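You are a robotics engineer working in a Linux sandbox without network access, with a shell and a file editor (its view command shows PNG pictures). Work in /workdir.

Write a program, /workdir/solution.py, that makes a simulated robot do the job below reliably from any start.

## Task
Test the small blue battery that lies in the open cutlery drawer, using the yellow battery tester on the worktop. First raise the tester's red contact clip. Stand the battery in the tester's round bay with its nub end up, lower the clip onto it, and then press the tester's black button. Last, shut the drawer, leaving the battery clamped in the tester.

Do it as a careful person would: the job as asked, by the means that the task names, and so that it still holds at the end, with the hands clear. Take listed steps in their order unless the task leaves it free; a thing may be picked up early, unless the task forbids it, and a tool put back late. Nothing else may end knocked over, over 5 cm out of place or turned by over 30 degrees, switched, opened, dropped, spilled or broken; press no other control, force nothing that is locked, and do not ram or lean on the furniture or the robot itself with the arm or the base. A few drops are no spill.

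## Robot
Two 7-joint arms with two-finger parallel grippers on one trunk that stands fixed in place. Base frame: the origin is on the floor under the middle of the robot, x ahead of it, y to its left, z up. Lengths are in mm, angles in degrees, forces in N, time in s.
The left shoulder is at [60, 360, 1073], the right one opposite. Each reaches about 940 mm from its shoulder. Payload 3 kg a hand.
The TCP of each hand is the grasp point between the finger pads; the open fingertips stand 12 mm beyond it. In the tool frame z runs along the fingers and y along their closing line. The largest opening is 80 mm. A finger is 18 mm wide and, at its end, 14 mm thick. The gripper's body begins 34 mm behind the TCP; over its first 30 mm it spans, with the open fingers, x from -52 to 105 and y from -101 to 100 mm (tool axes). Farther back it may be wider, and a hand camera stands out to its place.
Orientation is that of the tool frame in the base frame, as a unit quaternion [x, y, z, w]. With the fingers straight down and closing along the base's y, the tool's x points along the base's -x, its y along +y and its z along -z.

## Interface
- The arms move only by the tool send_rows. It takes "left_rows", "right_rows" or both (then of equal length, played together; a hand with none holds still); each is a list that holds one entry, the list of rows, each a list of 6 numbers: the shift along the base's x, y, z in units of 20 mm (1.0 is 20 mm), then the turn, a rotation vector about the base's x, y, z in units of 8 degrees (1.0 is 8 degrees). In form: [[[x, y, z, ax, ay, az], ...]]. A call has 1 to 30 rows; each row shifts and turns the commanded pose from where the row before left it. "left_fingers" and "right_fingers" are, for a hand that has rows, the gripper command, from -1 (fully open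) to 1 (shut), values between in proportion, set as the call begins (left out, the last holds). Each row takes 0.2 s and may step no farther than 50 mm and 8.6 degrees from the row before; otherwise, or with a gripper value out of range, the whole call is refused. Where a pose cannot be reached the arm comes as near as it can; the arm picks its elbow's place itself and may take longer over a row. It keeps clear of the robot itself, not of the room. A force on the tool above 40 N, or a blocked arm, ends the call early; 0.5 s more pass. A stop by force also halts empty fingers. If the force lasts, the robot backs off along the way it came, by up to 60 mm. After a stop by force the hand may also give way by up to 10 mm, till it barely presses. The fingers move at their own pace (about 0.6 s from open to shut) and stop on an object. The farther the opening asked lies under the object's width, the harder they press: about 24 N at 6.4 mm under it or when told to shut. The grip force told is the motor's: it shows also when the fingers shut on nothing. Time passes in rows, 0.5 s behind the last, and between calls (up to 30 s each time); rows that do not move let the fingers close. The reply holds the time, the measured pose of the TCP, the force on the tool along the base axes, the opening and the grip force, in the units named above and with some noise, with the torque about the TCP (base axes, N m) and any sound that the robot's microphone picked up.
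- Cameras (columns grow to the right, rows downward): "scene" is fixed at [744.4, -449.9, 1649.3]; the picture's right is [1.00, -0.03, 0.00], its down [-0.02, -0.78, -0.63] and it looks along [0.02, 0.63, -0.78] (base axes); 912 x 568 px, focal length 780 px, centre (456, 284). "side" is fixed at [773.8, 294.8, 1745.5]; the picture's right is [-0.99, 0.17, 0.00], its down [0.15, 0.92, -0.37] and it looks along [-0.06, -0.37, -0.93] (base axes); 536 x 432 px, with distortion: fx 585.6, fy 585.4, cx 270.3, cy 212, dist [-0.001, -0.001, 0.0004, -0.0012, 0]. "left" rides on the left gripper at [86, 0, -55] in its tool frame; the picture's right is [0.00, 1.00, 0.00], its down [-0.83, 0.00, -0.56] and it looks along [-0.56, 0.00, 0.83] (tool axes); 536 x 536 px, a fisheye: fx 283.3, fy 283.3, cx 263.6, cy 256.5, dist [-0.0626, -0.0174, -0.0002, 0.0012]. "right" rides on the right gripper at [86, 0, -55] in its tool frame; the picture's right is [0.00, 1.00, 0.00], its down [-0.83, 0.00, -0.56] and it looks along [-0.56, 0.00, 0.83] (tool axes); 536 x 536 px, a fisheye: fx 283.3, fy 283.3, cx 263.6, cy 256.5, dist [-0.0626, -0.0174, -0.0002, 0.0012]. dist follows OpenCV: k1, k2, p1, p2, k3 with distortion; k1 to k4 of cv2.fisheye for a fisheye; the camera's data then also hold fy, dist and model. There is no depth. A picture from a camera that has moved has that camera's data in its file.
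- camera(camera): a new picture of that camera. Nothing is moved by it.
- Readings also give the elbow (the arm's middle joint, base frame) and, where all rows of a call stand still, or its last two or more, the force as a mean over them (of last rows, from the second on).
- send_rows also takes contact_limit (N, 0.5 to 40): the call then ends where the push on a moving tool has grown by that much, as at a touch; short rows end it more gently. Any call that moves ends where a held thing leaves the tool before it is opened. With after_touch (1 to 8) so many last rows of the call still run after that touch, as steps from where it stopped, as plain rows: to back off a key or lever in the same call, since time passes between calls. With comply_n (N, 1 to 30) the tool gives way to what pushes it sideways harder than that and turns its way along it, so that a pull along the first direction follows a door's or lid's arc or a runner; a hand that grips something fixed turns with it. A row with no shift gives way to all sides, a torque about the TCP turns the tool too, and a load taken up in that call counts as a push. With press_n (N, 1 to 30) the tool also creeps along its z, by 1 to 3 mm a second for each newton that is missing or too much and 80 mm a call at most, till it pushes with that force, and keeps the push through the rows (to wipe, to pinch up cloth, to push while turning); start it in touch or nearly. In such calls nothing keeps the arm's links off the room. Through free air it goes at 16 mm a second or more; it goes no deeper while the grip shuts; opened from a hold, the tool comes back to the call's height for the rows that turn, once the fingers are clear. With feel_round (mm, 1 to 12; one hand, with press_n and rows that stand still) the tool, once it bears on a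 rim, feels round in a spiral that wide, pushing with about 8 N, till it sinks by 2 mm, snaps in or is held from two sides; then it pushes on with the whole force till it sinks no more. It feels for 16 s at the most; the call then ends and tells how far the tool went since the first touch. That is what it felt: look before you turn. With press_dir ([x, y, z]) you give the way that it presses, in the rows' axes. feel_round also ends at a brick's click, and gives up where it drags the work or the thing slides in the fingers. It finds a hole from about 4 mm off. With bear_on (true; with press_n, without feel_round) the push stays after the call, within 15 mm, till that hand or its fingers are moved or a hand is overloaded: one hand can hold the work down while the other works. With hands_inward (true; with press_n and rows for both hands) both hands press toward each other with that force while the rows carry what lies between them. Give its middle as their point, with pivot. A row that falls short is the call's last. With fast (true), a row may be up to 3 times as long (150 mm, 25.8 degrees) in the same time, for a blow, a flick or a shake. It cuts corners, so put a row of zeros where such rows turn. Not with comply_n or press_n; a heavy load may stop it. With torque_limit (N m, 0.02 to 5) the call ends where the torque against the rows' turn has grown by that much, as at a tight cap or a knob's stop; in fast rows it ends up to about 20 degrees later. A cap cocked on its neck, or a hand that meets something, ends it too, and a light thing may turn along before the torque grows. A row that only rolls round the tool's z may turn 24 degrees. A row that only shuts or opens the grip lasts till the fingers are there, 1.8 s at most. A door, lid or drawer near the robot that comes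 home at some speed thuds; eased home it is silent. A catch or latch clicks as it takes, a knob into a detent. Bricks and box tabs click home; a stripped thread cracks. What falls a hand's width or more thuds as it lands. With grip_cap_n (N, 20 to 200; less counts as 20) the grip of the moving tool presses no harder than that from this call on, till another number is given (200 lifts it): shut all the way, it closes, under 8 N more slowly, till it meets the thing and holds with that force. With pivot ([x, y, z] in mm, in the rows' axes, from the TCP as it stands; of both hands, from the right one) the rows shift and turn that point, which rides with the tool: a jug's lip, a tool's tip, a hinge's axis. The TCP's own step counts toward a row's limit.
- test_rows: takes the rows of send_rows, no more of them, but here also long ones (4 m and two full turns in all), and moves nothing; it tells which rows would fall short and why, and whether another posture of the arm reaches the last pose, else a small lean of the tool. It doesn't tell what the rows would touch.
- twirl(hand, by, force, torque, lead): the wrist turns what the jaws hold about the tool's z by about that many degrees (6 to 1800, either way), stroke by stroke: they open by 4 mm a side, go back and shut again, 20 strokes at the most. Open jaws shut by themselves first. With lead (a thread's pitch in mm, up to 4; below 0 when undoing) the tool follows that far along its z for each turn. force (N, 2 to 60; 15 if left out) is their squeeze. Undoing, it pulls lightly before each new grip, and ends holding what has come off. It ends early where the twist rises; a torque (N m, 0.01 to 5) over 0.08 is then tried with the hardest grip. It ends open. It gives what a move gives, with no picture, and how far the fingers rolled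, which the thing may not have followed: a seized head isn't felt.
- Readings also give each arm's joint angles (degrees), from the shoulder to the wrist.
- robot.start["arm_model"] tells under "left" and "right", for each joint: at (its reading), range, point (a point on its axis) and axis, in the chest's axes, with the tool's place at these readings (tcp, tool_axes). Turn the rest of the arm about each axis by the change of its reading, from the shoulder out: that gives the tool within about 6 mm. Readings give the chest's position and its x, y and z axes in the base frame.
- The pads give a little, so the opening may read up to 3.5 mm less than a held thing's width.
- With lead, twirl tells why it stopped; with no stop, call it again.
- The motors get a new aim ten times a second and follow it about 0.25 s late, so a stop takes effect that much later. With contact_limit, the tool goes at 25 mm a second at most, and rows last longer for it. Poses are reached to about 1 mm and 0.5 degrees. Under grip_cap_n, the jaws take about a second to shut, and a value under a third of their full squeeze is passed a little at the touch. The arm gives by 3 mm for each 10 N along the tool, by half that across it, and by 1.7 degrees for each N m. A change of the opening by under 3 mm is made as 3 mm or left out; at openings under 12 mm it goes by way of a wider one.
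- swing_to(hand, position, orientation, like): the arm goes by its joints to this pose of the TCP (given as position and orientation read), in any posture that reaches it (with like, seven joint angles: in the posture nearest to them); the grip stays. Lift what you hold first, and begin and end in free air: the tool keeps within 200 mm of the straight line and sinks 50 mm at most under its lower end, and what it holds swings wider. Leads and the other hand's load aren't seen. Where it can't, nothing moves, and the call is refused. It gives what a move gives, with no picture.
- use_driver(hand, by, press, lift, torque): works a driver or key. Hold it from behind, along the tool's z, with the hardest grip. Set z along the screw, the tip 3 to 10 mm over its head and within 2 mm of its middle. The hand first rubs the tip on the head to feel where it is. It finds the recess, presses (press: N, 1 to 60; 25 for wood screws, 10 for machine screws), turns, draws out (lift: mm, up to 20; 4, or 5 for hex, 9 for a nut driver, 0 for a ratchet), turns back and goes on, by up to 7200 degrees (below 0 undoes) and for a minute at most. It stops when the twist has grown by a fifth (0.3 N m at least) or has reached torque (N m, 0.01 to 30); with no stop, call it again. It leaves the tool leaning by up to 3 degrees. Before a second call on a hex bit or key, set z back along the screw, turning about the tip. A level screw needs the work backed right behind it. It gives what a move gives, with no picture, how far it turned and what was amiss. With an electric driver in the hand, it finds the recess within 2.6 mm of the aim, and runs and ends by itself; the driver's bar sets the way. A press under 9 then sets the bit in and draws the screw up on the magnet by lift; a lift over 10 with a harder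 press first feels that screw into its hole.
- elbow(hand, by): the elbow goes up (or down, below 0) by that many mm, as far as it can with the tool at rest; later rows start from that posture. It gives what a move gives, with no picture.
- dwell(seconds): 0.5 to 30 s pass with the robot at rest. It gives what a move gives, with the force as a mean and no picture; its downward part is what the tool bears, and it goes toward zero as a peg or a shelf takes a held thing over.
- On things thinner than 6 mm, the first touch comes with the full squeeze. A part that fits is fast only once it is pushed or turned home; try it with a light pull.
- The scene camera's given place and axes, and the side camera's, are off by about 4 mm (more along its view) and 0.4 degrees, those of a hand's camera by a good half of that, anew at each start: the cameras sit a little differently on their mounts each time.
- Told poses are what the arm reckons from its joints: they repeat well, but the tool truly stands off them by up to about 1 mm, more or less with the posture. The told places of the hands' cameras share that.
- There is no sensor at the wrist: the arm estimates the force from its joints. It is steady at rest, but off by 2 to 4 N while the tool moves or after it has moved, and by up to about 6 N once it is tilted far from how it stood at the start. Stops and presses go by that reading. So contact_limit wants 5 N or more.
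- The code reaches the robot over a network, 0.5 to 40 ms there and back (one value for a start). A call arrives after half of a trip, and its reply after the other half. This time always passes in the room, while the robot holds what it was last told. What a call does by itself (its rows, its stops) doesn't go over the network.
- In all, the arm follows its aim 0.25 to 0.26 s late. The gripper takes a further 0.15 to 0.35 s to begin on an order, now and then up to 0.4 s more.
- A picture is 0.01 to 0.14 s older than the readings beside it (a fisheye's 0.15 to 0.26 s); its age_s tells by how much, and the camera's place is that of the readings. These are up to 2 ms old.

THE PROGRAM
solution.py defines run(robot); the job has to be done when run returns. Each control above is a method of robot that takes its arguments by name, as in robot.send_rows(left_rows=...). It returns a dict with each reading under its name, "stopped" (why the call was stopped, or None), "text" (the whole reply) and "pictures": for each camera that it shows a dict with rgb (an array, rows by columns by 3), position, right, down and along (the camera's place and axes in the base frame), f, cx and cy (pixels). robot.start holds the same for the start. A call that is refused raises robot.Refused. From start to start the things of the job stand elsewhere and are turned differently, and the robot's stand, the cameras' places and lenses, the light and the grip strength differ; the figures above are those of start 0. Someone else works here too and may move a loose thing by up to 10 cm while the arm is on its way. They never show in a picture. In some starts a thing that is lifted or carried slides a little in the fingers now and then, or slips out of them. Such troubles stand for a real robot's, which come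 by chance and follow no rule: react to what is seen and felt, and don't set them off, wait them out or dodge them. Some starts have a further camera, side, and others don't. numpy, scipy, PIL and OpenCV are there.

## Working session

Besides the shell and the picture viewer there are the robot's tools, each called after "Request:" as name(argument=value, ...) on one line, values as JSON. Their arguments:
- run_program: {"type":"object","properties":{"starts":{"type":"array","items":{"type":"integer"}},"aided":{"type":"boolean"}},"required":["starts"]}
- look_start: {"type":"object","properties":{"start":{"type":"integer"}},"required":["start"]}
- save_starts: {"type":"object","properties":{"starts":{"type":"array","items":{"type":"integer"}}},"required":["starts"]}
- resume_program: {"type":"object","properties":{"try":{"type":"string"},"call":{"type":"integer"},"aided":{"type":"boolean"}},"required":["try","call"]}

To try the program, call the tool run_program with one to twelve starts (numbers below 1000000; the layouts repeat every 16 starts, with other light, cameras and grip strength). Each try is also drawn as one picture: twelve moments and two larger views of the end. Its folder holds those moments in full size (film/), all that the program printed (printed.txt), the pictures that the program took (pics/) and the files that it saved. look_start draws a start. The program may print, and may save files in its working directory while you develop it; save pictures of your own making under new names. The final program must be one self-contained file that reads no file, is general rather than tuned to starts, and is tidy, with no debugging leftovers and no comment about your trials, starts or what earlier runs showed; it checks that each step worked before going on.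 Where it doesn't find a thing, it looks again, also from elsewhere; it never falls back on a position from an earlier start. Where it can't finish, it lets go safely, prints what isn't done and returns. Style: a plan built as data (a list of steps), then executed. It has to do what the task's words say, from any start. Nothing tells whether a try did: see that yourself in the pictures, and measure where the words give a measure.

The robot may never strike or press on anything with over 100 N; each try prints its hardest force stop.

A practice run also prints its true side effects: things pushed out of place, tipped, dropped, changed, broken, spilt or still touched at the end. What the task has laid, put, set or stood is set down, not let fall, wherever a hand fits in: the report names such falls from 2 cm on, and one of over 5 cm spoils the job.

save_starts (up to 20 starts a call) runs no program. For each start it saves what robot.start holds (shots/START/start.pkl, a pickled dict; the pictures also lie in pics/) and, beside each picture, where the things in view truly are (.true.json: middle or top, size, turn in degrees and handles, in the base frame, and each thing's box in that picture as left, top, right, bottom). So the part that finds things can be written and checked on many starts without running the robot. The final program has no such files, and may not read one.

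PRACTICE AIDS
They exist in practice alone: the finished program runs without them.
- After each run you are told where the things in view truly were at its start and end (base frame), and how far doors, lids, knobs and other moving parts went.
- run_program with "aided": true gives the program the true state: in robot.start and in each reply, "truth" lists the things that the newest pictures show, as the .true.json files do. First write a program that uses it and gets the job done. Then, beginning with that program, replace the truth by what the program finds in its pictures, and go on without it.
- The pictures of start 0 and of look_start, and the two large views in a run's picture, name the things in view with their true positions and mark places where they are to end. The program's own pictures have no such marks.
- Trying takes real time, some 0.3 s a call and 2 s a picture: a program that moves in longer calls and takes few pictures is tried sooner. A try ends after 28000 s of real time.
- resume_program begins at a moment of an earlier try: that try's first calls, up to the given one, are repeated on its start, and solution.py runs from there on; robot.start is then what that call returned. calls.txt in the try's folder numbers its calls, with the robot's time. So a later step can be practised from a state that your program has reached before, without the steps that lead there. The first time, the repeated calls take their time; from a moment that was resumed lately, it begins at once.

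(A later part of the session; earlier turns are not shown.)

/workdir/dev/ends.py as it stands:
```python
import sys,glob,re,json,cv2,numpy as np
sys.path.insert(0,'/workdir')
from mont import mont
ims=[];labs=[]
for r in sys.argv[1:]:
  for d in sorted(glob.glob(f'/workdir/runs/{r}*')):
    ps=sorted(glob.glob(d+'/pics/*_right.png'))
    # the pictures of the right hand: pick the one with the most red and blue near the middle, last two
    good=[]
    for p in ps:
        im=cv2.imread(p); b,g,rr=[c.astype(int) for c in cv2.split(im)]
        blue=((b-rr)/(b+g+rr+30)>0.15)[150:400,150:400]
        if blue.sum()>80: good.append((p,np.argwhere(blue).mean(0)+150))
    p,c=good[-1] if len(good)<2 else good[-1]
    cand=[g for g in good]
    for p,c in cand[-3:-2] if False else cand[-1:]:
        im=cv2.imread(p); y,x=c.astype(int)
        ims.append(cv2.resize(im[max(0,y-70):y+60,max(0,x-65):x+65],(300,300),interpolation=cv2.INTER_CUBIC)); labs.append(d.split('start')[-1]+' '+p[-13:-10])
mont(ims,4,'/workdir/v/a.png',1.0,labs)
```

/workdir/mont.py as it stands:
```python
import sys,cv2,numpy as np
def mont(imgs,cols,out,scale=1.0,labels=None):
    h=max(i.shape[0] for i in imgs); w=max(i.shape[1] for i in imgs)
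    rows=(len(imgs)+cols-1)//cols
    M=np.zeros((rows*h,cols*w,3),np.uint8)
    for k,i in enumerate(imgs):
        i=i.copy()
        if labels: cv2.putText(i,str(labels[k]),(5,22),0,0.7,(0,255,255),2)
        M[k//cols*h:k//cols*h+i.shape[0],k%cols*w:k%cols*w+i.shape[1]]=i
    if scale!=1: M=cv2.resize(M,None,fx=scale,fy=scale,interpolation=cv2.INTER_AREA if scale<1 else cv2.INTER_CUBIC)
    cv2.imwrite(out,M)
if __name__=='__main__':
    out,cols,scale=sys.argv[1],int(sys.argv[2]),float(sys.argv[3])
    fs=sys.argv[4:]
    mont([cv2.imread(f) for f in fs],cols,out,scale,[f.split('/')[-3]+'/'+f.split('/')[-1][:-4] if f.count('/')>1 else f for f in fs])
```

Request:
run_program(starts=[371567,190191,446008,714547,82624,107959,893178,593905,130700,415454,643097,92818])

```text
start 371567: the program ran to its end; ended at 169 s after 97 calls; force stops 0; side effects: none; picture: runs/025_start371567/film.png
truly, at the start (base frame, mm): battery tester contact clip middle [703.0, 17.0, 993.0], turned to -0.0 degrees (shut 0.0, open 110.0); alkaline cell middle [632.0, 78.0, 785.0], turned 179.0 degrees; battery tester bay top [705.0, 14.0, 940.0], turned -150.0 degrees; battery tester button middle [685.0, 48.0, 939.0], slid to -0.0 (shut 0.0, open 2.0); galley top drawer middle [578.0, 59.0, 792.0], slid to 300.0 (shut 0.0, open 377.0); microwave power dial middle [801.0, 467.0, 1094.0], turned to 180.0 degrees (shut 0.0, open 180.0); battery tester middle [730.0, 46.0, 948.0], turned -150.0 degrees; battery tester needle middle [756.0, 54.0, 940.0], turned to 0.0 degrees (shut 0.0, open 96.0); microwave timer dial middle [801.0, 467.0, 1002.0], turned to 0.0 degrees (shut 0.0, open 300.0); bread bin lid middle [1018.0, -345.0, 992.0], turned to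 -0.0 degrees (shut 0.0, open 105.0)
truly, at the end (base frame, mm): battery tester contact clip middle [703.0, 17.0, 994.0], turned to 2.2 degrees (shut 0.0, open 110.0); alkaline cell middle [705.0, 14.0, 965.0], turned -58.0 degrees; battery tester bay top [705.0, 14.0, 940.0], turned -150.0 degrees; battery tester button middle [685.0, 48.0, 939.0], slid to -0.0 (shut 0.0, open 2.0); galley top drawer middle [878.0, 59.0, 792.0], slid to -0.0 (shut 0.0, open 377.0); microwave power dial middle [801.0, 467.0, 1094.0], turned to 180.0 degrees (shut 0.0, open 180.0); microwave timer dial middle [801.0, 467.0, 1002.0], turned to 0.0 degrees (shut 0.0, open 300.0); battery tester needle middle [756.0, 54.0, 940.0], turned to 0.3 degrees (shut 0.0, open 96.0); battery tester middle [730.0, 46.0, 948.0], turned -150.0 degrees
truly, parts that move: battery tester contact clip turns from 0 (shut) to 110 (open) degrees: -0 at the start, -0 to 100.8 on the way, 2.2 at the end; battery tester button slides from 0 (shut) to 2 (open) mm: -0 at the start, -0 to 2 on the way, -0 at the end; galley top drawer slides from 0 (shut) to 377 (open) mm: 300 at the start, -0 to 300 on the way, -0 at the end; microwave power dial turns from 0 (shut) to 180 (open) degrees: 180 at the start, 180 to 180 on the way, 180 at the end; battery tester needle turns from 0 (shut) to 96 (open) degrees: 0 at the start, 0 to 86.8 on the way, 0.3 at the end; microwave timer dial turns from 0 (shut) to 300 (open) degrees: 0 at the start, 0 to 0 on the way, 0 at the end; bread bin lid turns from 0 (shut) to 105 (open) degrees: -0 at the start, -0 to -0 on the way, -0 at the end; galley second drawer slides from 0 (shut) to 377 (open) mm: 0 at the start, 0 to 0 on the way, 0 at the end
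Done.

start 190191: the program ran to its end; ended at 166 s after 99 calls; force stops 0; side effects: none; picture: runs/025_start190191/film.png
truly, at the start (base frame, mm): battery tester contact clip middle [703.0, 17.0, 993.0], turned to -0.0 degrees (shut 0.0, open 110.0); alkaline cell middle [632.0, 78.0, 785.0], turned 179.0 degrees; battery tester bay top [705.0, 14.0, 940.0], turned -150.0 degrees; battery tester button middle [685.0, 48.0, 939.0], slid to -0.0 (shut 0.0, open 2.0); galley top drawer middle [578.0, 59.0, 792.0], slid to 300.0 (shut 0.0, open 377.0); microwave power dial middle [801.0, 467.0, 1094.0], turned to 180.0 degrees (shut 0.0, open 180.0); microwave timer dial middle [801.0, 467.0, 1002.0], turned to 0.0 degrees (shut 0.0, open 300.0); battery tester middle [730.0, 46.0, 948.0], turned -150.0 degrees; battery tester needle middle [756.0, 54.0, 940.0], turned to 0.0 degrees (shut 0.0, open 96.0); dessert spoon middle [533.0, -111.0, 783.0], turned -89.0 degrees; dessert spoon middle [517.0, -57.0, 783.0], turned -89.0 degrees
truly, at the end (base frame, mm): battery tester contact clip middle [703.0, 17.0, 994.0], turned to 2.2 degrees (shut 0.0, open 110.0); alkaline cell middle [705.0, 14.0, 965.0], turned -60.0 degrees; battery tester bay top [705.0, 14.0, 940.0], turned -150.0 degrees; battery tester button middle [685.0, 48.0, 939.0], slid to -0.0 (shut 0.0, open 2.0); galley top drawer middle [878.0, 59.0, 792.0], slid to -0.0 (shut 0.0, open 377.0); microwave power dial middle [801.0, 467.0, 1094.0], turned to 180.0 degrees (shut 0.0, open 180.0); microwave timer dial middle [801.0, 467.0, 1002.0], turned to 0.0 degrees (shut 0.0, open 300.0); battery tester needle middle [756.0, 54.0, 940.0], turned to 0.3 degrees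 (shut 0.0, open 96.0); battery tester middle [730.0, 46.0, 948.0], turned -150.0 degrees
truly, parts that move: battery tester contact clip turns from 0 (shut) to 110 (open) degrees: -0 at the start, -0 to 103.2 on the way, 2.2 at the end; battery tester button slides from 0 (shut) to 2 (open) mm: -0 at the start, -0 to 2 on the way, -0 at the end; galley top drawer slides from 0 (shut) to 377 (open) mm: 300 at the start, -0 to 300 on the way, -0 at the end; microwave power dial turns from 0 (shut) to 180 (open) degrees: 180 at the start, 180 to 180 on the way, 180 at the end; microwave timer dial turns from 0 (shut) to 300 (open) degrees: 0 at the start, 0 to 0 on the way, 0 at the end; battery tester needle turns from 0 (shut) to 96 (open) degrees: 0 at the start, 0 to 86.8 on the way, 0.3 at the end; galley second drawer slides from 0 (shut) to 377 (open) mm: 0 at the start, 0 to 0 on the way, 0 at the end; galley third drawer slides from 0 (shut) to 377 (open) mm: 0 at the start, 0 to 0 on the way, 0 at the end
Done.

start 446008: the program ran to its end; ended at 205 s after 108 calls; force stops 0; side effects: none; picture: runs/025_start446008/film.png
truly, at the start (base frame, mm): battery tester contact clip middle [703.0, 0.0, 993.0], turned to -0.0 degrees (shut 0.0, open 110.0); alkaline cell middle [514.0, 3.0, 785.0], turned 173.0 degrees; battery tester bay top [705.0, -3.0, 940.0], turned -150.0 degrees; battery tester button middle [685.0, 31.0, 939.0], slid to -0.0 (shut 0.0, open 2.0); galley top drawer middle [578.0, 59.0, 792.0], slid to 300.0 (shut 0.0, open 377.0); battery tester middle [730.0, 29.0, 948.0], turned -150.0 degrees; battery tester needle middle [756.0, 37.0, 940.0], turned to 0.0 degrees (shut 0.0, open 96.0); microwave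 power dial middle [801.0, 467.0, 1094.0], turned to 180.0 degrees (shut 0.0, open 180.0); fork middle [522.0, 232.0, 780.0], turned -92.0 degrees; fork middle [525.0, 192.0, 780.0], turned -91.0 degrees; fork middle [517.0, 151.0, 780.0], turned -91.0 degrees; microwave timer dial middle [801.0, 467.0, 1002.0], turned to 0.0 degrees (shut 0.0, open 300.0)
truly, at the end (base frame, mm): battery tester contact clip middle [703.0, 0.0, 994.0], turned to 2.2 degrees (shut 0.0, open 110.0); alkaline cell middle [704.0, -4.0, 965.0], turned -72.0 degrees; battery tester bay top [705.0, -3.0, 940.0], turned -150.0 degrees; battery tester button middle [685.0, 31.0, 939.0], slid to -0.0 (shut 0.0, open 2.0); galley top drawer middle [878.0, 59.0, 792.0], slid to -0.0 (shut 0.0, open 377.0); microwave timer dial middle [801.0, 467.0, 1002.0], turned to 0.0 degrees (shut 0.0, open 300.0); battery tester needle middle [756.0, 37.0, 940.0], turned to 0.2 degrees (shut 0.0, open 96.0); battery tester middle [730.0, 29.0, 948.0], turned -150.0 degrees
truly, parts that move: battery tester contact clip turns from 0 (shut) to 110 (open) degrees: -0 at the start, -0 to 101.5 on the way, 2.2 at the end; battery tester button slides from 0 (shut) to 2 (open) mm: -0 at the start, -0 to 2 on the way, -0 at the end; galley top drawer slides from 0 (shut) to 377 (open) mm: 300 at the start, -0 to 300 on the way, -0 at the end; battery tester needle turns from 0 (shut) to 96 (open) degrees: 0 at the start, 0 to 86.8 on the way, 0.2 at the end; microwave power dial turns from 0 (shut) to 180 (open) degrees: 180 at the start, 180 to 180 on the way, 180 at the end; microwave timer dial turns from 0 (shut) to 300 (open) degrees: 0 at the start, 0 to 0 on the way, 0 at the end; galley second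 drawer slides from 0 (shut) to 377 (open) mm: 0 at the start, 0 to 0 on the way, 0 at the end; galley third drawer slides from 0 (shut) to 377 (open) mm: 0 at the start, 0 to 0 on the way, 0 at the end
Done.

start 714547: the program ran to its end; ended at 201 s after 113 calls; force stops 0; side effects: none; picture: runs/025_start714547/film.png
truly, at the start (base frame, mm): battery tester contact clip middle [803.0, 29.0, 993.0], turned to -0.0 degrees (shut 0.0, open 110.0); alkaline cell middle [577.0, -66.0, 785.0], turned 159.0 degrees; battery tester bay top [805.0, 26.0, 940.0], turned -150.0 degrees; battery tester button middle [785.0, 60.0, 939.0], slid to -0.0 (shut 0.0, open 2.0); galley top drawer middle [678.0, -41.0, 792.0], slid to 300.0 (shut 0.0, open 377.0); fork middle [622.0, 132.0, 780.0], turned -92.0 degrees; fork middle [625.0, 92.0, 780.0], turned -91.0 degrees
truly, at the end (base frame, mm): battery tester contact clip middle [803.0, 29.0, 994.0], turned to 2.1 degrees (shut 0.0, open 110.0); alkaline cell middle [805.0, 26.0, 965.0], turned -63.0 degrees; battery tester bay top [805.0, 26.0, 940.0], turned -150.0 degrees; battery tester button middle [785.0, 59.0, 939.0], slid to -0.0 (shut 0.0, open 2.0); galley top drawer middle [978.0, -41.0, 792.0], slid to -0.0 (shut 0.0, open 377.0); microwave power dial middle [901.0, 367.0, 1094.0], turned to 180.0 degrees (shut 0.0, open 180.0); microwave timer dial middle [901.0, 367.0, 1002.0], turned to 0.0 degrees (shut 0.0, open 300.0); battery tester middle [830.0, 58.0, 948.0], turned -150.0 degrees; battery tester needle middle [856.0, 66.0, 940.0], turned to 0.3 degrees (shut 0.0, open 96.0)
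truly, parts that move: battery tester contact clip turns from 0 (shut) to 110 (open) degrees: -0 at the start, -0 to 98.3 on the way, 2.1 at the end; battery tester button slides from 0 (shut) to 2 (open) mm: -0 at the start, -0 to 2 on the way, -0 at the end; galley top drawer slides from 0 (shut) to 377 (open) mm: 300 at the start, -0 to 300 on the way, -0 at the end; battery tester needle turns from 0 (shut) to 96 (open) degrees: 0 at the start, 0 to 86.8 on the way, 0.3 at the end; microwave timer dial turns from 0 (shut) to 300 (open) degrees: 0 at the start, 0 to 0 on the way, 0 at the end; microwave power dial turns from 0 (shut) to 180 (open) degrees: 180 at the start, 180 to 180 on the way, 180 at the end; galley second drawer slides from 0 (shut) to 377 (open) mm: 0 at the start, 0 to 0 on the way, 0 at the end; microwave door turns from 0 (shut) to 100 (open) degrees: 0 at the start, 0 to 0 on the way, 0 at the end
Done.

start 82624: the program ran to its end; ended at 290 s after 151 calls; force stops 0; side effects: none; picture: runs/025_start82624/film.png
truly, at the start (base frame, mm): battery tester contact clip middle [874.0, 1.0, 993.0], turned to -0.0 degrees (shut 0.0, open 110.0); alkaline cell middle [721.0, 96.0, 785.0], turned -78.0 degrees; battery tester bay top [876.0, -2.0, 940.0], turned -150.0 degrees; battery tester button middle [856.0, 32.0, 939.0], slid to -0.0 (shut 0.0, open 2.0); galley top drawer middle [678.0, 9.0, 792.0], slid to 300.0 (shut 0.0, open 377.0); microwave power dial middle [901.0, 417.0, 1094.0], turned to 180.0 degrees (shut 0.0, open 180.0)
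truly, at the end (base frame, mm): battery tester contact clip middle [875.0, 0.0, 994.0], turned to 2.2 degrees (shut 0.0, open 110.0); alkaline cell middle [877.0, -3.0, 965.0], turned -49.0 degrees; battery tester bay top [876.0, -3.0, 940.0], turned -150.0 degrees; battery tester button middle [857.0, 31.0, 939.0], slid to -0.0 (shut 0.0, open 2.0); galley top drawer middle [978.0, 9.0, 792.0], slid to -0.0 (shut 0.0, open 377.0); microwave power dial middle [901.0, 417.0, 1094.0], turned to 180.0 degrees (shut 0.0, open 180.0); microwave timer dial middle [901.0, 417.0, 1002.0], turned to 0.0 degrees (shut 0.0, open 300.0); mini oven door middle [289.0, -662.0, 1071.0], turned to -0.0 degrees (shut 0.0, open 88.0)
truly, parts that move: battery tester contact clip turns from 0 (shut) to 110 (open) degrees: -0 at the start, -0 to 100.3 on the way, 2.2 at the end; battery tester button slides from 0 (shut) to 2 (open) mm: -0 at the start, -0 to 2 on the way, -0 at the end; galley top drawer slides from 0 (shut) to 377 (open) mm: 300 at the start, -0 to 377.2 on the way, -0 at the end; microwave power dial turns from 0 (shut) to 180 (open) degrees: 180 at the start, 180 to 180 on the way, 180 at the end; mini oven door turns from 0 (shut) to 88 (open) degrees: -0 at the start, -0 to -0 on the way, -0 at the end; battery tester needle turns from 0 (shut) to 96 (open) degrees: 0 at the start, 0 to 86.8 on the way, 0.3 at the end; microwave timer dial turns from 0 (shut) to 300 (open) degrees: 0 at the start, 0 to 0 on the way, 0 at the end; galley second drawer slides from 0 (shut) to 377 (open) mm: 0 at the start, 0 to 0 on the way, 0 at the end
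Could not lay the battery handy: the arm cannot reach the battery that way.
Could not lay the battery handy: the left hand was stopped: stopped in row 3 (left hand): the held thing left the tool; the commanded pose is now the measured one.
Done.

start 107959: the program ran to its end; ended at 237 s after 132 calls; force stops 0; side effects: none; picture: runs/025_start107959/film.png
truly, at the start (base frame, mm): battery tester contact clip middle [803.0, 120.0, 993.0], turned to -0.0 degrees (shut 0.0, open 110.0); alkaline cell middle [687.0, -68.0, 785.0], turned -151.0 degrees; battery tester bay top [805.0, 117.0, 940.0], turned -150.0 degrees; battery tester button middle [785.0, 151.0, 939.0], slid to -0.0 (shut 0.0, open 2.0); galley top drawer middle [678.0, -41.0, 792.0], slid to 300.0 (shut 0.0, open 377.0); battery tester middle [830.0, 149.0, 948.0], turned -150.0 degrees; microwave power dial middle [901.0, 367.0, 1094.0], turned to 180.0 degrees (shut 0.0, open 180.0)
truly, at the end (base frame, mm): battery tester contact clip middle [803.0, 120.0, 994.0], turned to 2.2 degrees (shut 0.0, open 110.0); alkaline cell middle [805.0, 117.0, 965.0], turned -55.0 degrees; battery tester bay top [805.0, 117.0, 940.0], turned -150.0 degrees; battery tester button middle [785.0, 151.0, 939.0], slid to -0.0 (shut 0.0, open 2.0); galley top drawer middle [978.0, -41.0, 792.0], slid to -0.0 (shut 0.0, open 377.0); microwave power dial middle [901.0, 367.0, 1094.0], turned to 180.0 degrees (shut 0.0, open 180.0); microwave timer dial middle [901.0, 367.0, 1002.0], turned to 0.0 degrees (shut 0.0, open 300.0); battery tester middle [830.0, 149.0, 948.0], turned -150.0 degrees; battery tester needle middle [856.0, 157.0, 940.0], turned to 0.3 degrees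 (shut 0.0, open 96.0)
truly, parts that move: battery tester contact clip turns from 0 (shut) to 110 (open) degrees: -0 at the start, -0 to 100.9 on the way, 2.2 at the end; battery tester button slides from 0 (shut) to 2 (open) mm: -0 at the start, -0 to 2 on the way, -0 at the end; galley top drawer slides from 0 (shut) to 377 (open) mm: 300 at the start, -0 to 300 on the way, -0 at the end; microwave power dial turns from 0 (shut) to 180 (open) degrees: 180 at the start, 180 to 180 on the way, 180 at the end; battery tester needle turns from 0 (shut) to 96 (open) degrees: 0 at the start, 0 to 86.8 on the way, 0.3 at the end; microwave timer dial turns from 0 (shut) to 300 (open) degrees: 0 at the start, 0 to 0 on the way, 0 at the end; microwave door turns from 0 (shut) to 100 (open) degrees: 0 at the start, 0 to 0 on the way, 0 at the end; galley second drawer slides from 0 (shut) to 377 (open) mm: 0 at the start, 0 to 0 on the way, 0 at the end
Could not take the battery by its nub end: the arm cannot reach the battery that way.
Could not take the battery by its nub end: the arm cannot reach the battery that way.
Done.

start 893178: the program ran to its end; ended at 237 s after 133 calls; force stops 0; side effects: none; picture: runs/025_start893178/film.png
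truly, at the start (base frame, mm): battery tester contact clip middle [853.0, 116.0, 993.0], turned to -0.0 degrees (shut 0.0, open 110.0); alkaline cell middle [792.0, 74.0, 785.0], turned -34.0 degrees; battery tester bay top [855.0, 113.0, 940.0], turned -150.0 degrees; battery tester button middle [835.0, 147.0, 939.0], slid to -0.0 (shut 0.0, open 2.0); galley top drawer middle [728.0, -41.0, 792.0], slid to 300.0 (shut 0.0, open 377.0); dessert spoon middle [667.0, -158.0, 783.0], turned -89.0 degrees
truly, at the end (base frame, mm): battery tester contact clip middle [853.0, 116.0, 994.0], turned to 2.3 degrees (shut 0.0, open 110.0); alkaline cell middle [855.0, 113.0, 965.0], turned -79.0 degrees; battery tester bay top [855.0, 113.0, 940.0], turned -150.0 degrees; battery tester button middle [836.0, 147.0, 939.0], slid to -0.0 (shut 0.0, open 2.0); galley top drawer middle [1028.0, -41.0, 792.0], slid to -0.0 (shut 0.0, open 377.0); microwave power dial middle [951.0, 367.0, 1094.0], turned to 180.0 degrees (shut 0.0, open 180.0); microwave timer dial middle [951.0, 367.0, 1002.0], turned to 0.0 degrees (shut 0.0, open 300.0); battery tester middle [880.0, 145.0, 948.0], turned -150.0 degrees; battery tester needle middle [906.0, 153.0, 940.0], turned to 0.3 degrees (shut 0.0, open 96.0); mini oven door middle [339.0, -712.0, 1071.0], turned to -0.0 degrees (shut 0.0, open 88.0)
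truly, parts that move: battery tester contact clip turns from 0 (shut) to 110 (open) degrees: -0 at the start, -0 to 102.3 on the way, 2.3 at the end; battery tester button slides from 0 (shut) to 2 (open) mm: -0 at the start, -0 to 2 on the way, -0 at the end; galley top drawer slides from 0 (shut) to 377 (open) mm: 300 at the start, -0 to 377.2 on the way, -0 at the end; mini oven door turns from 0 (shut) to 88 (open) degrees: -0 at the start, -0 to -0 on the way, -0 at the end; battery tester needle turns from 0 (shut) to 96 (open) degrees: 0 at the start, 0 to 86.8 on the way, 0.3 at the end; microwave timer dial turns from 0 (shut) to 300 (open) degrees: 0 at the start, 0 to 0 on the way, 0 at the end; microwave power dial turns from 0 (shut) to 180 (open) degrees: 180 at the start, 180 to 180 on the way, 180 at the end; microwave door turns from 0 (shut) to 100 (open) degrees: 0 at the start, 0 to 0 on the way, 0 at the end
Done.

start 593905: the program ran to its end; ended at 211 s after 116 calls; force stops 0; side effects: none; picture: runs/025_start593905/film.png
truly, at the start (base frame, mm): battery tester contact clip middle [803.0, 2.0, 993.0], turned to -0.0 degrees (shut 0.0, open 110.0); alkaline cell middle [551.0, -45.0, 785.0], turned -106.0 degrees; battery tester bay top [805.0, -1.0, 940.0], turned -150.0 degrees; battery tester button middle [785.0, 33.0, 939.0], slid to -0.0 (shut 0.0, open 2.0); galley top drawer middle [678.0, -41.0, 792.0], slid to 300.0 (shut 0.0, open 377.0); dessert spoon middle [633.0, -211.0, 783.0], turned -89.0 degrees; dessert spoon middle [617.0, -158.0, 783.0], turned -89.0 degrees; fork middle [622.0, 132.0, 780.0], turned -92.0 degrees; fork middle [625.0, 92.0, 780.0], turned -91.0 degrees; fork middle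 [617.0, 51.0, 780.0], turned -91.0 degrees
truly, at the end (base frame, mm): battery tester contact clip middle [803.0, 2.0, 994.0], turned to 2.2 degrees (shut 0.0, open 110.0); alkaline cell middle [805.0, -1.0, 965.0], turned -65.0 degrees; battery tester bay top [805.0, -1.0, 940.0], turned -150.0 degrees; battery tester button middle [785.0, 33.0, 939.0], slid to -0.0 (shut 0.0, open 2.0); galley top drawer middle [978.0, -41.0, 792.0], slid to -0.0 (shut 0.0, open 377.0); microwave power dial middle [901.0, 367.0, 1094.0], turned to 180.0 degrees (shut 0.0, open 180.0); microwave timer dial middle [901.0, 367.0, 1002.0], turned to 0.0 degrees (shut 0.0, open 300.0)
truly, parts that move: battery tester contact clip turns from 0 (shut) to 110 (open) degrees: -0 at the start, -0 to 100 on the way, 2.2 at the end; battery tester button slides from 0 (shut) to 2 (open) mm: -0 at the start, -0 to 2 on the way, -0 at the end; galley top drawer slides from 0 (shut) to 377 (open) mm: 300 at the start, -0 to 300 on the way, -0 at the end; battery tester needle turns from 0 (shut) to 96 (open) degrees: 0 at the start, 0 to 86.8 on the way, 0.3 at the end; microwave timer dial turns from 0 (shut) to 300 (open) degrees: 0 at the start, 0 to 0 on the way, 0 at the end; microwave power dial turns from 0 (shut) to 180 (open) degrees: 180 at the start, 180 to 180 on the way, 180 at the end; galley second drawer slides from 0 (shut) to 377 (open) mm: 0 at the start, 0 to 0 on the way, 0 at the end; galley third drawer slides from 0 (shut) to 377 (open) mm: 0 at the start, 0 to 0 on the way, 0 at the end
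Done.

start 130700: the program ran to its end; ended at 213 s after 121 calls; force stops 0; side effects: none; picture: runs/025_start130700/film.png
truly, at the start (base frame, mm): battery tester contact clip middle [703.0, -13.0, 993.0], turned to -0.0 degrees (shut 0.0, open 110.0); alkaline cell middle [632.0, -38.0, 785.0], turned -117.0 degrees; battery tester bay top [705.0, -16.0, 940.0], turned -150.0 degrees; battery tester button middle [685.0, 18.0, 939.0], slid to -0.0 (shut 0.0, open 2.0); galley top drawer middle [578.0, -41.0, 792.0], slid to 300.0 (shut 0.0, open 377.0); microwave power dial middle [801.0, 367.0, 1094.0], turned to 180.0 degrees (shut 0.0, open 180.0); microwave timer dial middle [801.0, 367.0, 1002.0], turned to 0.0 degrees (shut 0.0, open 300.0); battery tester middle [730.0, 16.0, 948.0], turned -150.0 degrees; battery tester needle middle [756.0, 24.0, 940.0], turned to 0.0 degrees (shut 0.0, open 96.0); fork middle [522.0, 132.0, 780.0], turned -92.0 degrees; dessert spoon middle [533.0, -211.0, 783.0], turned -89.0 degrees; fork middle [525.0, 92.0, 780.0], turned -91.0 degrees; dessert spoon middle [517.0, -158.0, 783.0], turned -89.0 degrees; fork middle [517.0, 51.0, 780.0], turned -91.0 degrees
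truly, at the end (base frame, mm): battery tester contact clip middle [703.0, -13.0, 994.0], turned to 2.3 degrees (shut 0.0, open 110.0); alkaline cell middle [705.0, -17.0, 965.0], turned -63.0 degrees; battery tester bay top [705.0, -16.0, 940.0], turned -150.0 degrees; battery tester button middle [685.0, 17.0, 939.0], slid to -0.0 (shut 0.0, open 2.0); galley top drawer middle [878.0, -41.0, 792.0], slid to -0.0 (shut 0.0, open 377.0); microwave timer dial middle [801.0, 367.0, 1002.0], turned to 0.0 degrees (shut 0.0, open 300.0); microwave door middle [783.0, 583.0, 1044.0], turned to 0.0 degrees (shut 0.0, open 100.0); battery tester needle middle [756.0, 24.0, 940.0], turned to 0.3 degrees (shut 0.0, open 96.0); battery tester middle [730.0, 16.0, 948.0], turned -150.0 degrees
truly, parts that move: battery tester contact clip turns from 0 (shut) to 110 (open) degrees: -0 at the start, -0 to 100.8 on the way, 2.3 at the end; battery tester button slides from 0 (shut) to 2 (open) mm: -0 at the start, -0 to 2 on the way, -0 at the end; galley top drawer slides from 0 (shut) to 377 (open) mm: 300 at the start, -0 to 300 on the way, -0 at the end; microwave power dial turns from 0 (shut) to 180 (open) degrees: 180 at the start, 180 to 180 on the way, 180 at the end; microwave timer dial turns from 0 (shut) to 300 (open) degrees: 0 at the start, 0 to 0 on the way, 0 at the end; battery tester needle turns from 0 (shut) to 96 (open) degrees: 0 at the start, 0 to 86.8 on the way, 0.3 at the end; galley second drawer slides from 0 (shut) to 377 (open) mm: 0 at the start, 0 to 0 on the way, 0 at the end; galley third drawer slides from 0 (shut) to 377 (open) mm: 0 at the start, 0 to 0 on the way, 0 at the end
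Done.

start 415454: the program ran to its end; ended at 199 s after 115 calls; force stops 0; side effects: none; picture: runs/025_start415454/film.png
truly, at the start (base frame, mm): battery tester contact clip middle [703.0, 11.0, 993.0], turned to -0.0 degrees (shut 0.0, open 110.0); alkaline cell middle [637.0, -1.0, 785.0], turned -5.0 degrees; battery tester bay top [705.0, 8.0, 940.0], turned -150.0 degrees; battery tester button middle [685.0, 42.0, 939.0], slid to -0.0 (shut 0.0, open 2.0); galley top drawer middle [578.0, 59.0, 792.0], slid to 300.0 (shut 0.0, open 377.0); battery tester middle [730.0, 40.0, 948.0], turned -150.0 degrees; dessert spoon middle [533.0, -111.0, 783.0], turned -89.0 degrees; battery tester needle middle [756.0, 48.0, 940.0], turned to 0.0 degrees (shut 0.0, open 96.0); dessert spoon middle [517.0, -58.0, 783.0], turned -89.0 degrees; microwave timer dial middle [801.0, 467.0, 1002.0], turned to 0.0 degrees (shut 0.0, open 300.0)
truly, at the end (base frame, mm): battery tester contact clip middle [703.0, 10.0, 994.0], turned to 2.2 degrees (shut 0.0, open 110.0); alkaline cell middle [705.0, 8.0, 965.0], turned -59.0 degrees; battery tester bay top [705.0, 7.0, 940.0], turned -150.0 degrees; battery tester button middle [685.0, 41.0, 939.0], slid to -0.0 (shut 0.0, open 2.0); galley top drawer middle [878.0, 59.0, 792.0], slid to -0.0 (shut 0.0, open 377.0); microwave timer dial middle [801.0, 467.0, 1002.0], turned to 0.0 degrees (shut 0.0, open 300.0); battery tester needle middle [756.0, 48.0, 940.0], turned to 0.3 degrees (shut 0.0, open 96.0); battery tester middle [730.0, 39.0, 948.0], turned -150.0 degrees
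truly, parts that move: battery tester contact clip turns from 0 (shut) to 110 (open) degrees: -0 at the start, -0 to 99.9 on the way, 2.2 at the end; battery tester button slides from 0 (shut) to 2 (open) mm: -0 at the start, -0 to 2 on the way, -0 at the end; galley top drawer slides from 0 (shut) to 377 (open) mm: 300 at the start, -0 to 300 on the way, -0 at the end; battery tester needle turns from 0 (shut) to 96 (open) degrees: 0 at the start, 0 to 86.7 on the way, 0.3 at the end; microwave timer dial turns from 0 (shut) to 300 (open) degrees: 0 at the start, 0 to 0 on the way, 0 at the end; galley second drawer slides from 0 (shut) to 377 (open) mm: 0 at the start, 0 to 0 on the way, 0 at the end; microwave power dial turns from 0 (shut) to 180 (open) degrees: 180 at the start, 180 to 180 on the way, 180 at the end; galley third drawer slides from 0 (shut) to 377 (open) mm: 0 at the start, 0 to 0 on the way, 0 at the end
Done.

start 643097: the program ran to its end; ended at 163 s after 100 calls; force stops 0; side effects: none; picture: runs/025_start643097/film.png
truly, at the start (base frame, mm): battery tester contact clip middle [753.0, 93.0, 993.0], turned to -0.0 degrees (shut 0.0, open 110.0); alkaline cell middle [500.0, 9.0, 785.0], turned 6.0 degrees; battery tester bay top [755.0, 90.0, 940.0], turned -150.0 degrees; battery tester button middle [735.0, 124.0, 939.0], slid to -0.0 (shut 0.0, open 2.0); galley top drawer middle [628.0, 9.0, 792.0], slid to 300.0 (shut 0.0, open 377.0); microwave power dial middle [851.0, 417.0, 1094.0], turned to 180.0 degrees (shut 0.0, open 180.0); fork middle [572.0, 182.0, 780.0], turned -92.0 degrees; fork middle [575.0, 142.0, 780.0], turned -91.0 degrees; battery tester middle [780.0, 122.0, 948.0], turned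 -150.0 degrees; microwave timer dial middle [851.0, 417.0, 1002.0], turned to 0.0 degrees (shut 0.0, open 300.0); battery tester needle middle [806.0, 130.0, 940.0], turned to 0.0 degrees (shut 0.0, open 96.0); fork middle [567.0, 101.0, 780.0], turned -91.0 degrees
truly, at the end (base frame, mm): battery tester contact clip middle [753.0, 93.0, 994.0], turned to 2.1 degrees (shut 0.0, open 110.0); alkaline cell middle [754.0, 90.0, 965.0], turned -64.0 degrees; battery tester bay top [754.0, 90.0, 940.0], turned -150.0 degrees; battery tester button middle [735.0, 124.0, 939.0], slid to -0.0 (shut 0.0, open 2.0); galley top drawer middle [928.0, 9.0, 792.0], slid to -0.0 (shut 0.0, open 377.0); microwave power dial middle [851.0, 417.0, 1094.0], turned to 180.0 degrees (shut 0.0, open 180.0); microwave timer dial middle [851.0, 417.0, 1002.0], turned to 0.0 degrees (shut 0.0, open 300.0); battery tester middle [780.0, 122.0, 948.0], turned -150.0 degrees; battery tester needle middle [806.0, 130.0, 940.0], turned to 0.3 degrees (shut 0.0, open 96.0)
truly, parts that move: battery tester contact clip turns from 0 (shut) to 110 (open) degrees: -0 at the start, -0 to 100.9 on the way, 2.1 at the end; battery tester button slides from 0 (shut) to 2 (open) mm: -0 at the start, -0 to 2 on the way, -0 at the end; galley top drawer slides from 0 (shut) to 377 (open) mm: 300 at the start, -0 to 300 on the way, -0 at the end; microwave power dial turns from 0 (shut) to 180 (open) degrees: 180 at the start, 180 to 180 on the way, 180 at the end; microwave timer dial turns from 0 (shut) to 300 (open) degrees: 0 at the start, 0 to 0 on the way, 0 at the end; battery tester needle turns from 0 (shut) to 96 (open) degrees: 0 at the start, 0 to 86.8 on the way, 0.3 at the end; galley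 second drawer slides from 0 (shut) to 377 (open) mm: 0 at the start, 0 to 0 on the way, 0 at the end; galley third drawer slides from 0 (shut) to 377 (open) mm: 0 at the start, 0 to 0 on the way, 0 at the end
Done.

start 92818: the program ran to its end; ended at 158 s after 97 calls; force stops 0; side effects: none; picture: runs/025_start92818/film.png
truly, at the start (base frame, mm): battery tester contact clip middle [703.0, 47.0, 993.0], turned to -0.0 degrees (shut 0.0, open 110.0); alkaline cell middle [562.0, -97.0, 785.0], turned -105.0 degrees; battery tester bay top [705.0, 44.0, 940.0], turned -150.0 degrees; battery tester button middle [685.0, 78.0, 939.0], slid to -0.0 (shut 0.0, open 2.0); galley top drawer middle [578.0, -41.0, 792.0], slid to 300.0 (shut 0.0, open 377.0); microwave power dial middle [801.0, 367.0, 1094.0], turned to 180.0 degrees (shut 0.0, open 180.0); microwave timer dial middle [801.0, 367.0, 1002.0], turned to 0.0 degrees (shut 0.0, open 300.0); battery tester needle middle [756.0, 84.0, 940.0], turned to 0.0 degrees (shut 0.0, open 96.0); battery tester middle [730.0, 76.0, 948.0], turned -150.0 degrees; microwave door middle [783.0, 583.0, 1044.0], turned to 0.0 degrees (shut 0.0, open 100.0)
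truly, at the end (base frame, mm): battery tester contact clip middle [703.0, 47.0, 994.0], turned to 2.3 degrees (shut 0.0, open 110.0); alkaline cell middle [705.0, 43.0, 965.0], turned -57.0 degrees; battery tester bay top [705.0, 44.0, 940.0], turned -150.0 degrees; battery tester button middle [685.0, 77.0, 939.0], slid to -0.0 (shut 0.0, open 2.0); galley top drawer middle [878.0, -41.0, 792.0], slid to -0.0 (shut 0.0, open 377.0); microwave timer dial middle [801.0, 367.0, 1002.0], turned to 0.0 degrees (shut 0.0, open 300.0); battery tester needle middle [756.0, 84.0, 940.0], turned to 0.3 degrees (shut 0.0, open 96.0); battery tester middle [730.0, 76.0, 948.0], turned -150.0 degrees; microwave door middle [783.0, 583.0, 1044.0], turned to 0.0 degrees (shut 0.0, open 100.0)
truly, parts that move: battery tester contact clip turns from 0 (shut) to 110 (open) degrees: -0 at the start, -0 to 101.9 on the way, 2.3 at the end; battery tester button slides from 0 (shut) to 2 (open) mm: -0 at the start, -0 to 2 on the way, -0 at the end; galley top drawer slides from 0 (shut) to 377 (open) mm: 300 at the start, -0 to 300 on the way, -0 at the end; microwave power dial turns from 0 (shut) to 180 (open) degrees: 180 at the start, 180 to 180 on the way, 180 at the end; microwave timer dial turns from 0 (shut) to 300 (open) degrees: 0 at the start, 0 to 0 on the way, 0 at the end; battery tester needle turns from 0 (shut) to 96 (open) degrees: 0 at the start, 0 to 86.8 on the way, 0.3 at the end; microwave door turns from 0 (shut) to 100 (open) degrees: 0 at the start, 0 to 0 on the way, 0 at the end; galley second drawer slides from 0 (shut) to 377 (open) mm: 0 at the start, 0 to 0 on the way, 0 at the end
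Done.
```

```bash
cd /workdir; python3 dev/ends.py 025; python3 - <<'EOF'
import glob,cv2
from mont import mont
a=cv2.resize(cv2.imread('v/a.png'),None,fx=0.6,fy=0.6,interpolation=cv2.INTER_AREA); cv2.imwrite('v/a.png',a)
ds=sorted(glob.glob('runs/025_*'))
mont([cv2.imread(sorted(glob.glob(d+'/film/11_*'))[0]) for d in ds],4,'v/b.png',0.33,[d.split('start')[-1] for d in ds])
ps=sorted(glob.glob('runs/025_start82624/pics/*_left.png'))[9:17]
mont([cv2.imread(p) for p in ps],4,'v/c.png',0.5,[p[-12:-9] for p in ps])
EOF
md5sum solution.py runs/025_start92818/solution.py; grep -n "open(\|pickle\|truth\|print(" solution.py; grep -n "#" solution.py | grep -v -- "-----" | cut -c1-120
```

```text
457e33d9d444be8044aaffc8742441e9  solution.py
457e33d9d444be8044aaffc8742441e9  runs/025_start92818/solution.py
1591:            print(f"Could not {step.name}: {trouble}.")
1598:    print("Not done: " + "; ".join(sorted(undone, key=names.index)) + "." if undone else "Done.")
182:# Tester frame: on the worktop under the bay, x towards the dial, y towards the button.
194:# Battery frame: at its middle, z towards the nub, which is at the end with the black band.
200:# Drawer frame: over the middle of its front face at the worktop's height, x into the cupboard.
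207:# Tool frame.
216:# To be stood up, the battery is held near its nub end, at 45 degrees to the fingers.
411:        # Blur makes each outline seem a little wider or narrower; that is solved for too.
684:        self.low[3] = 33.0  # the elbow does not straighten any further
956:# nub_turn: the nub's heading less the hand's, once held. flat_lean: the lean that lays it flat.
1055:    # ---- seeing
1176:    # ---- the survey
1211:    # ---- the clip
1251:    # ---- the battery
1456:    # ---- the button
1479:    # ---- the drawer
1534:    # ---- the end
1551:# check: what must hold afterwards. unless: when the step is not needed. back: the step from which
1552:# to go on after a failure. vital: whether the job is given up when all its tries have failed.
```

View /workdir/v/a.png

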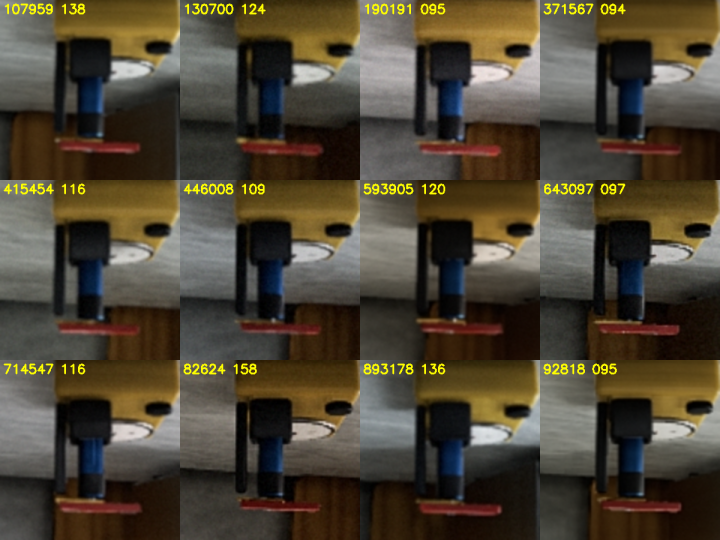

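View /workdir/v/b.png

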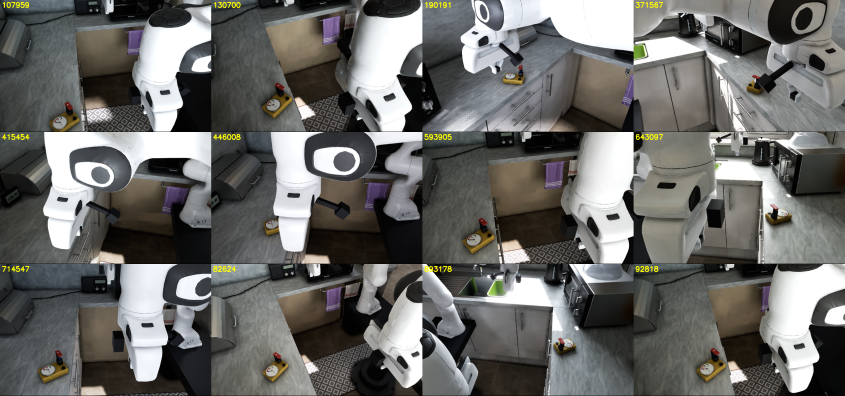

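View /workdir/v/c.png

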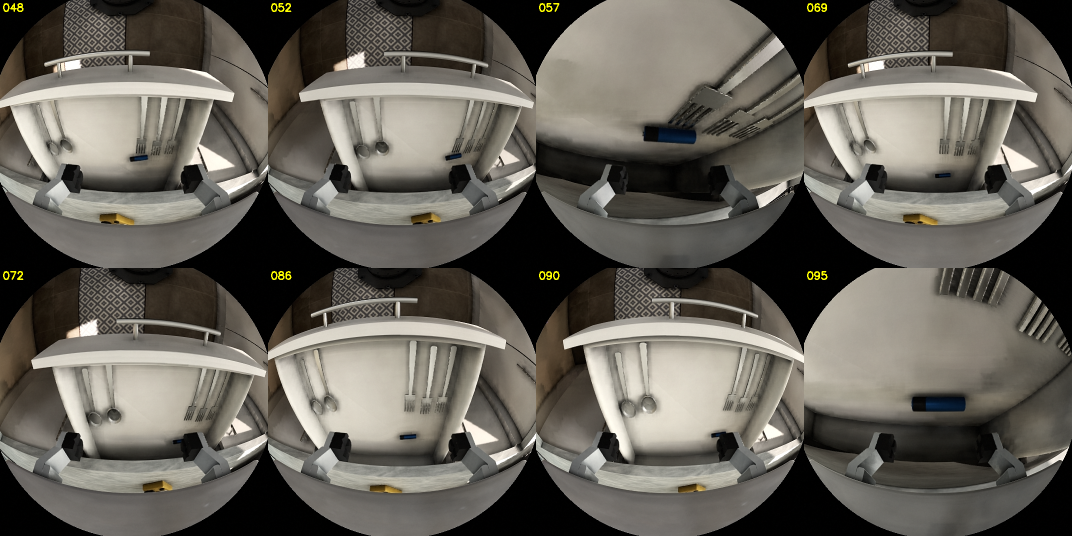

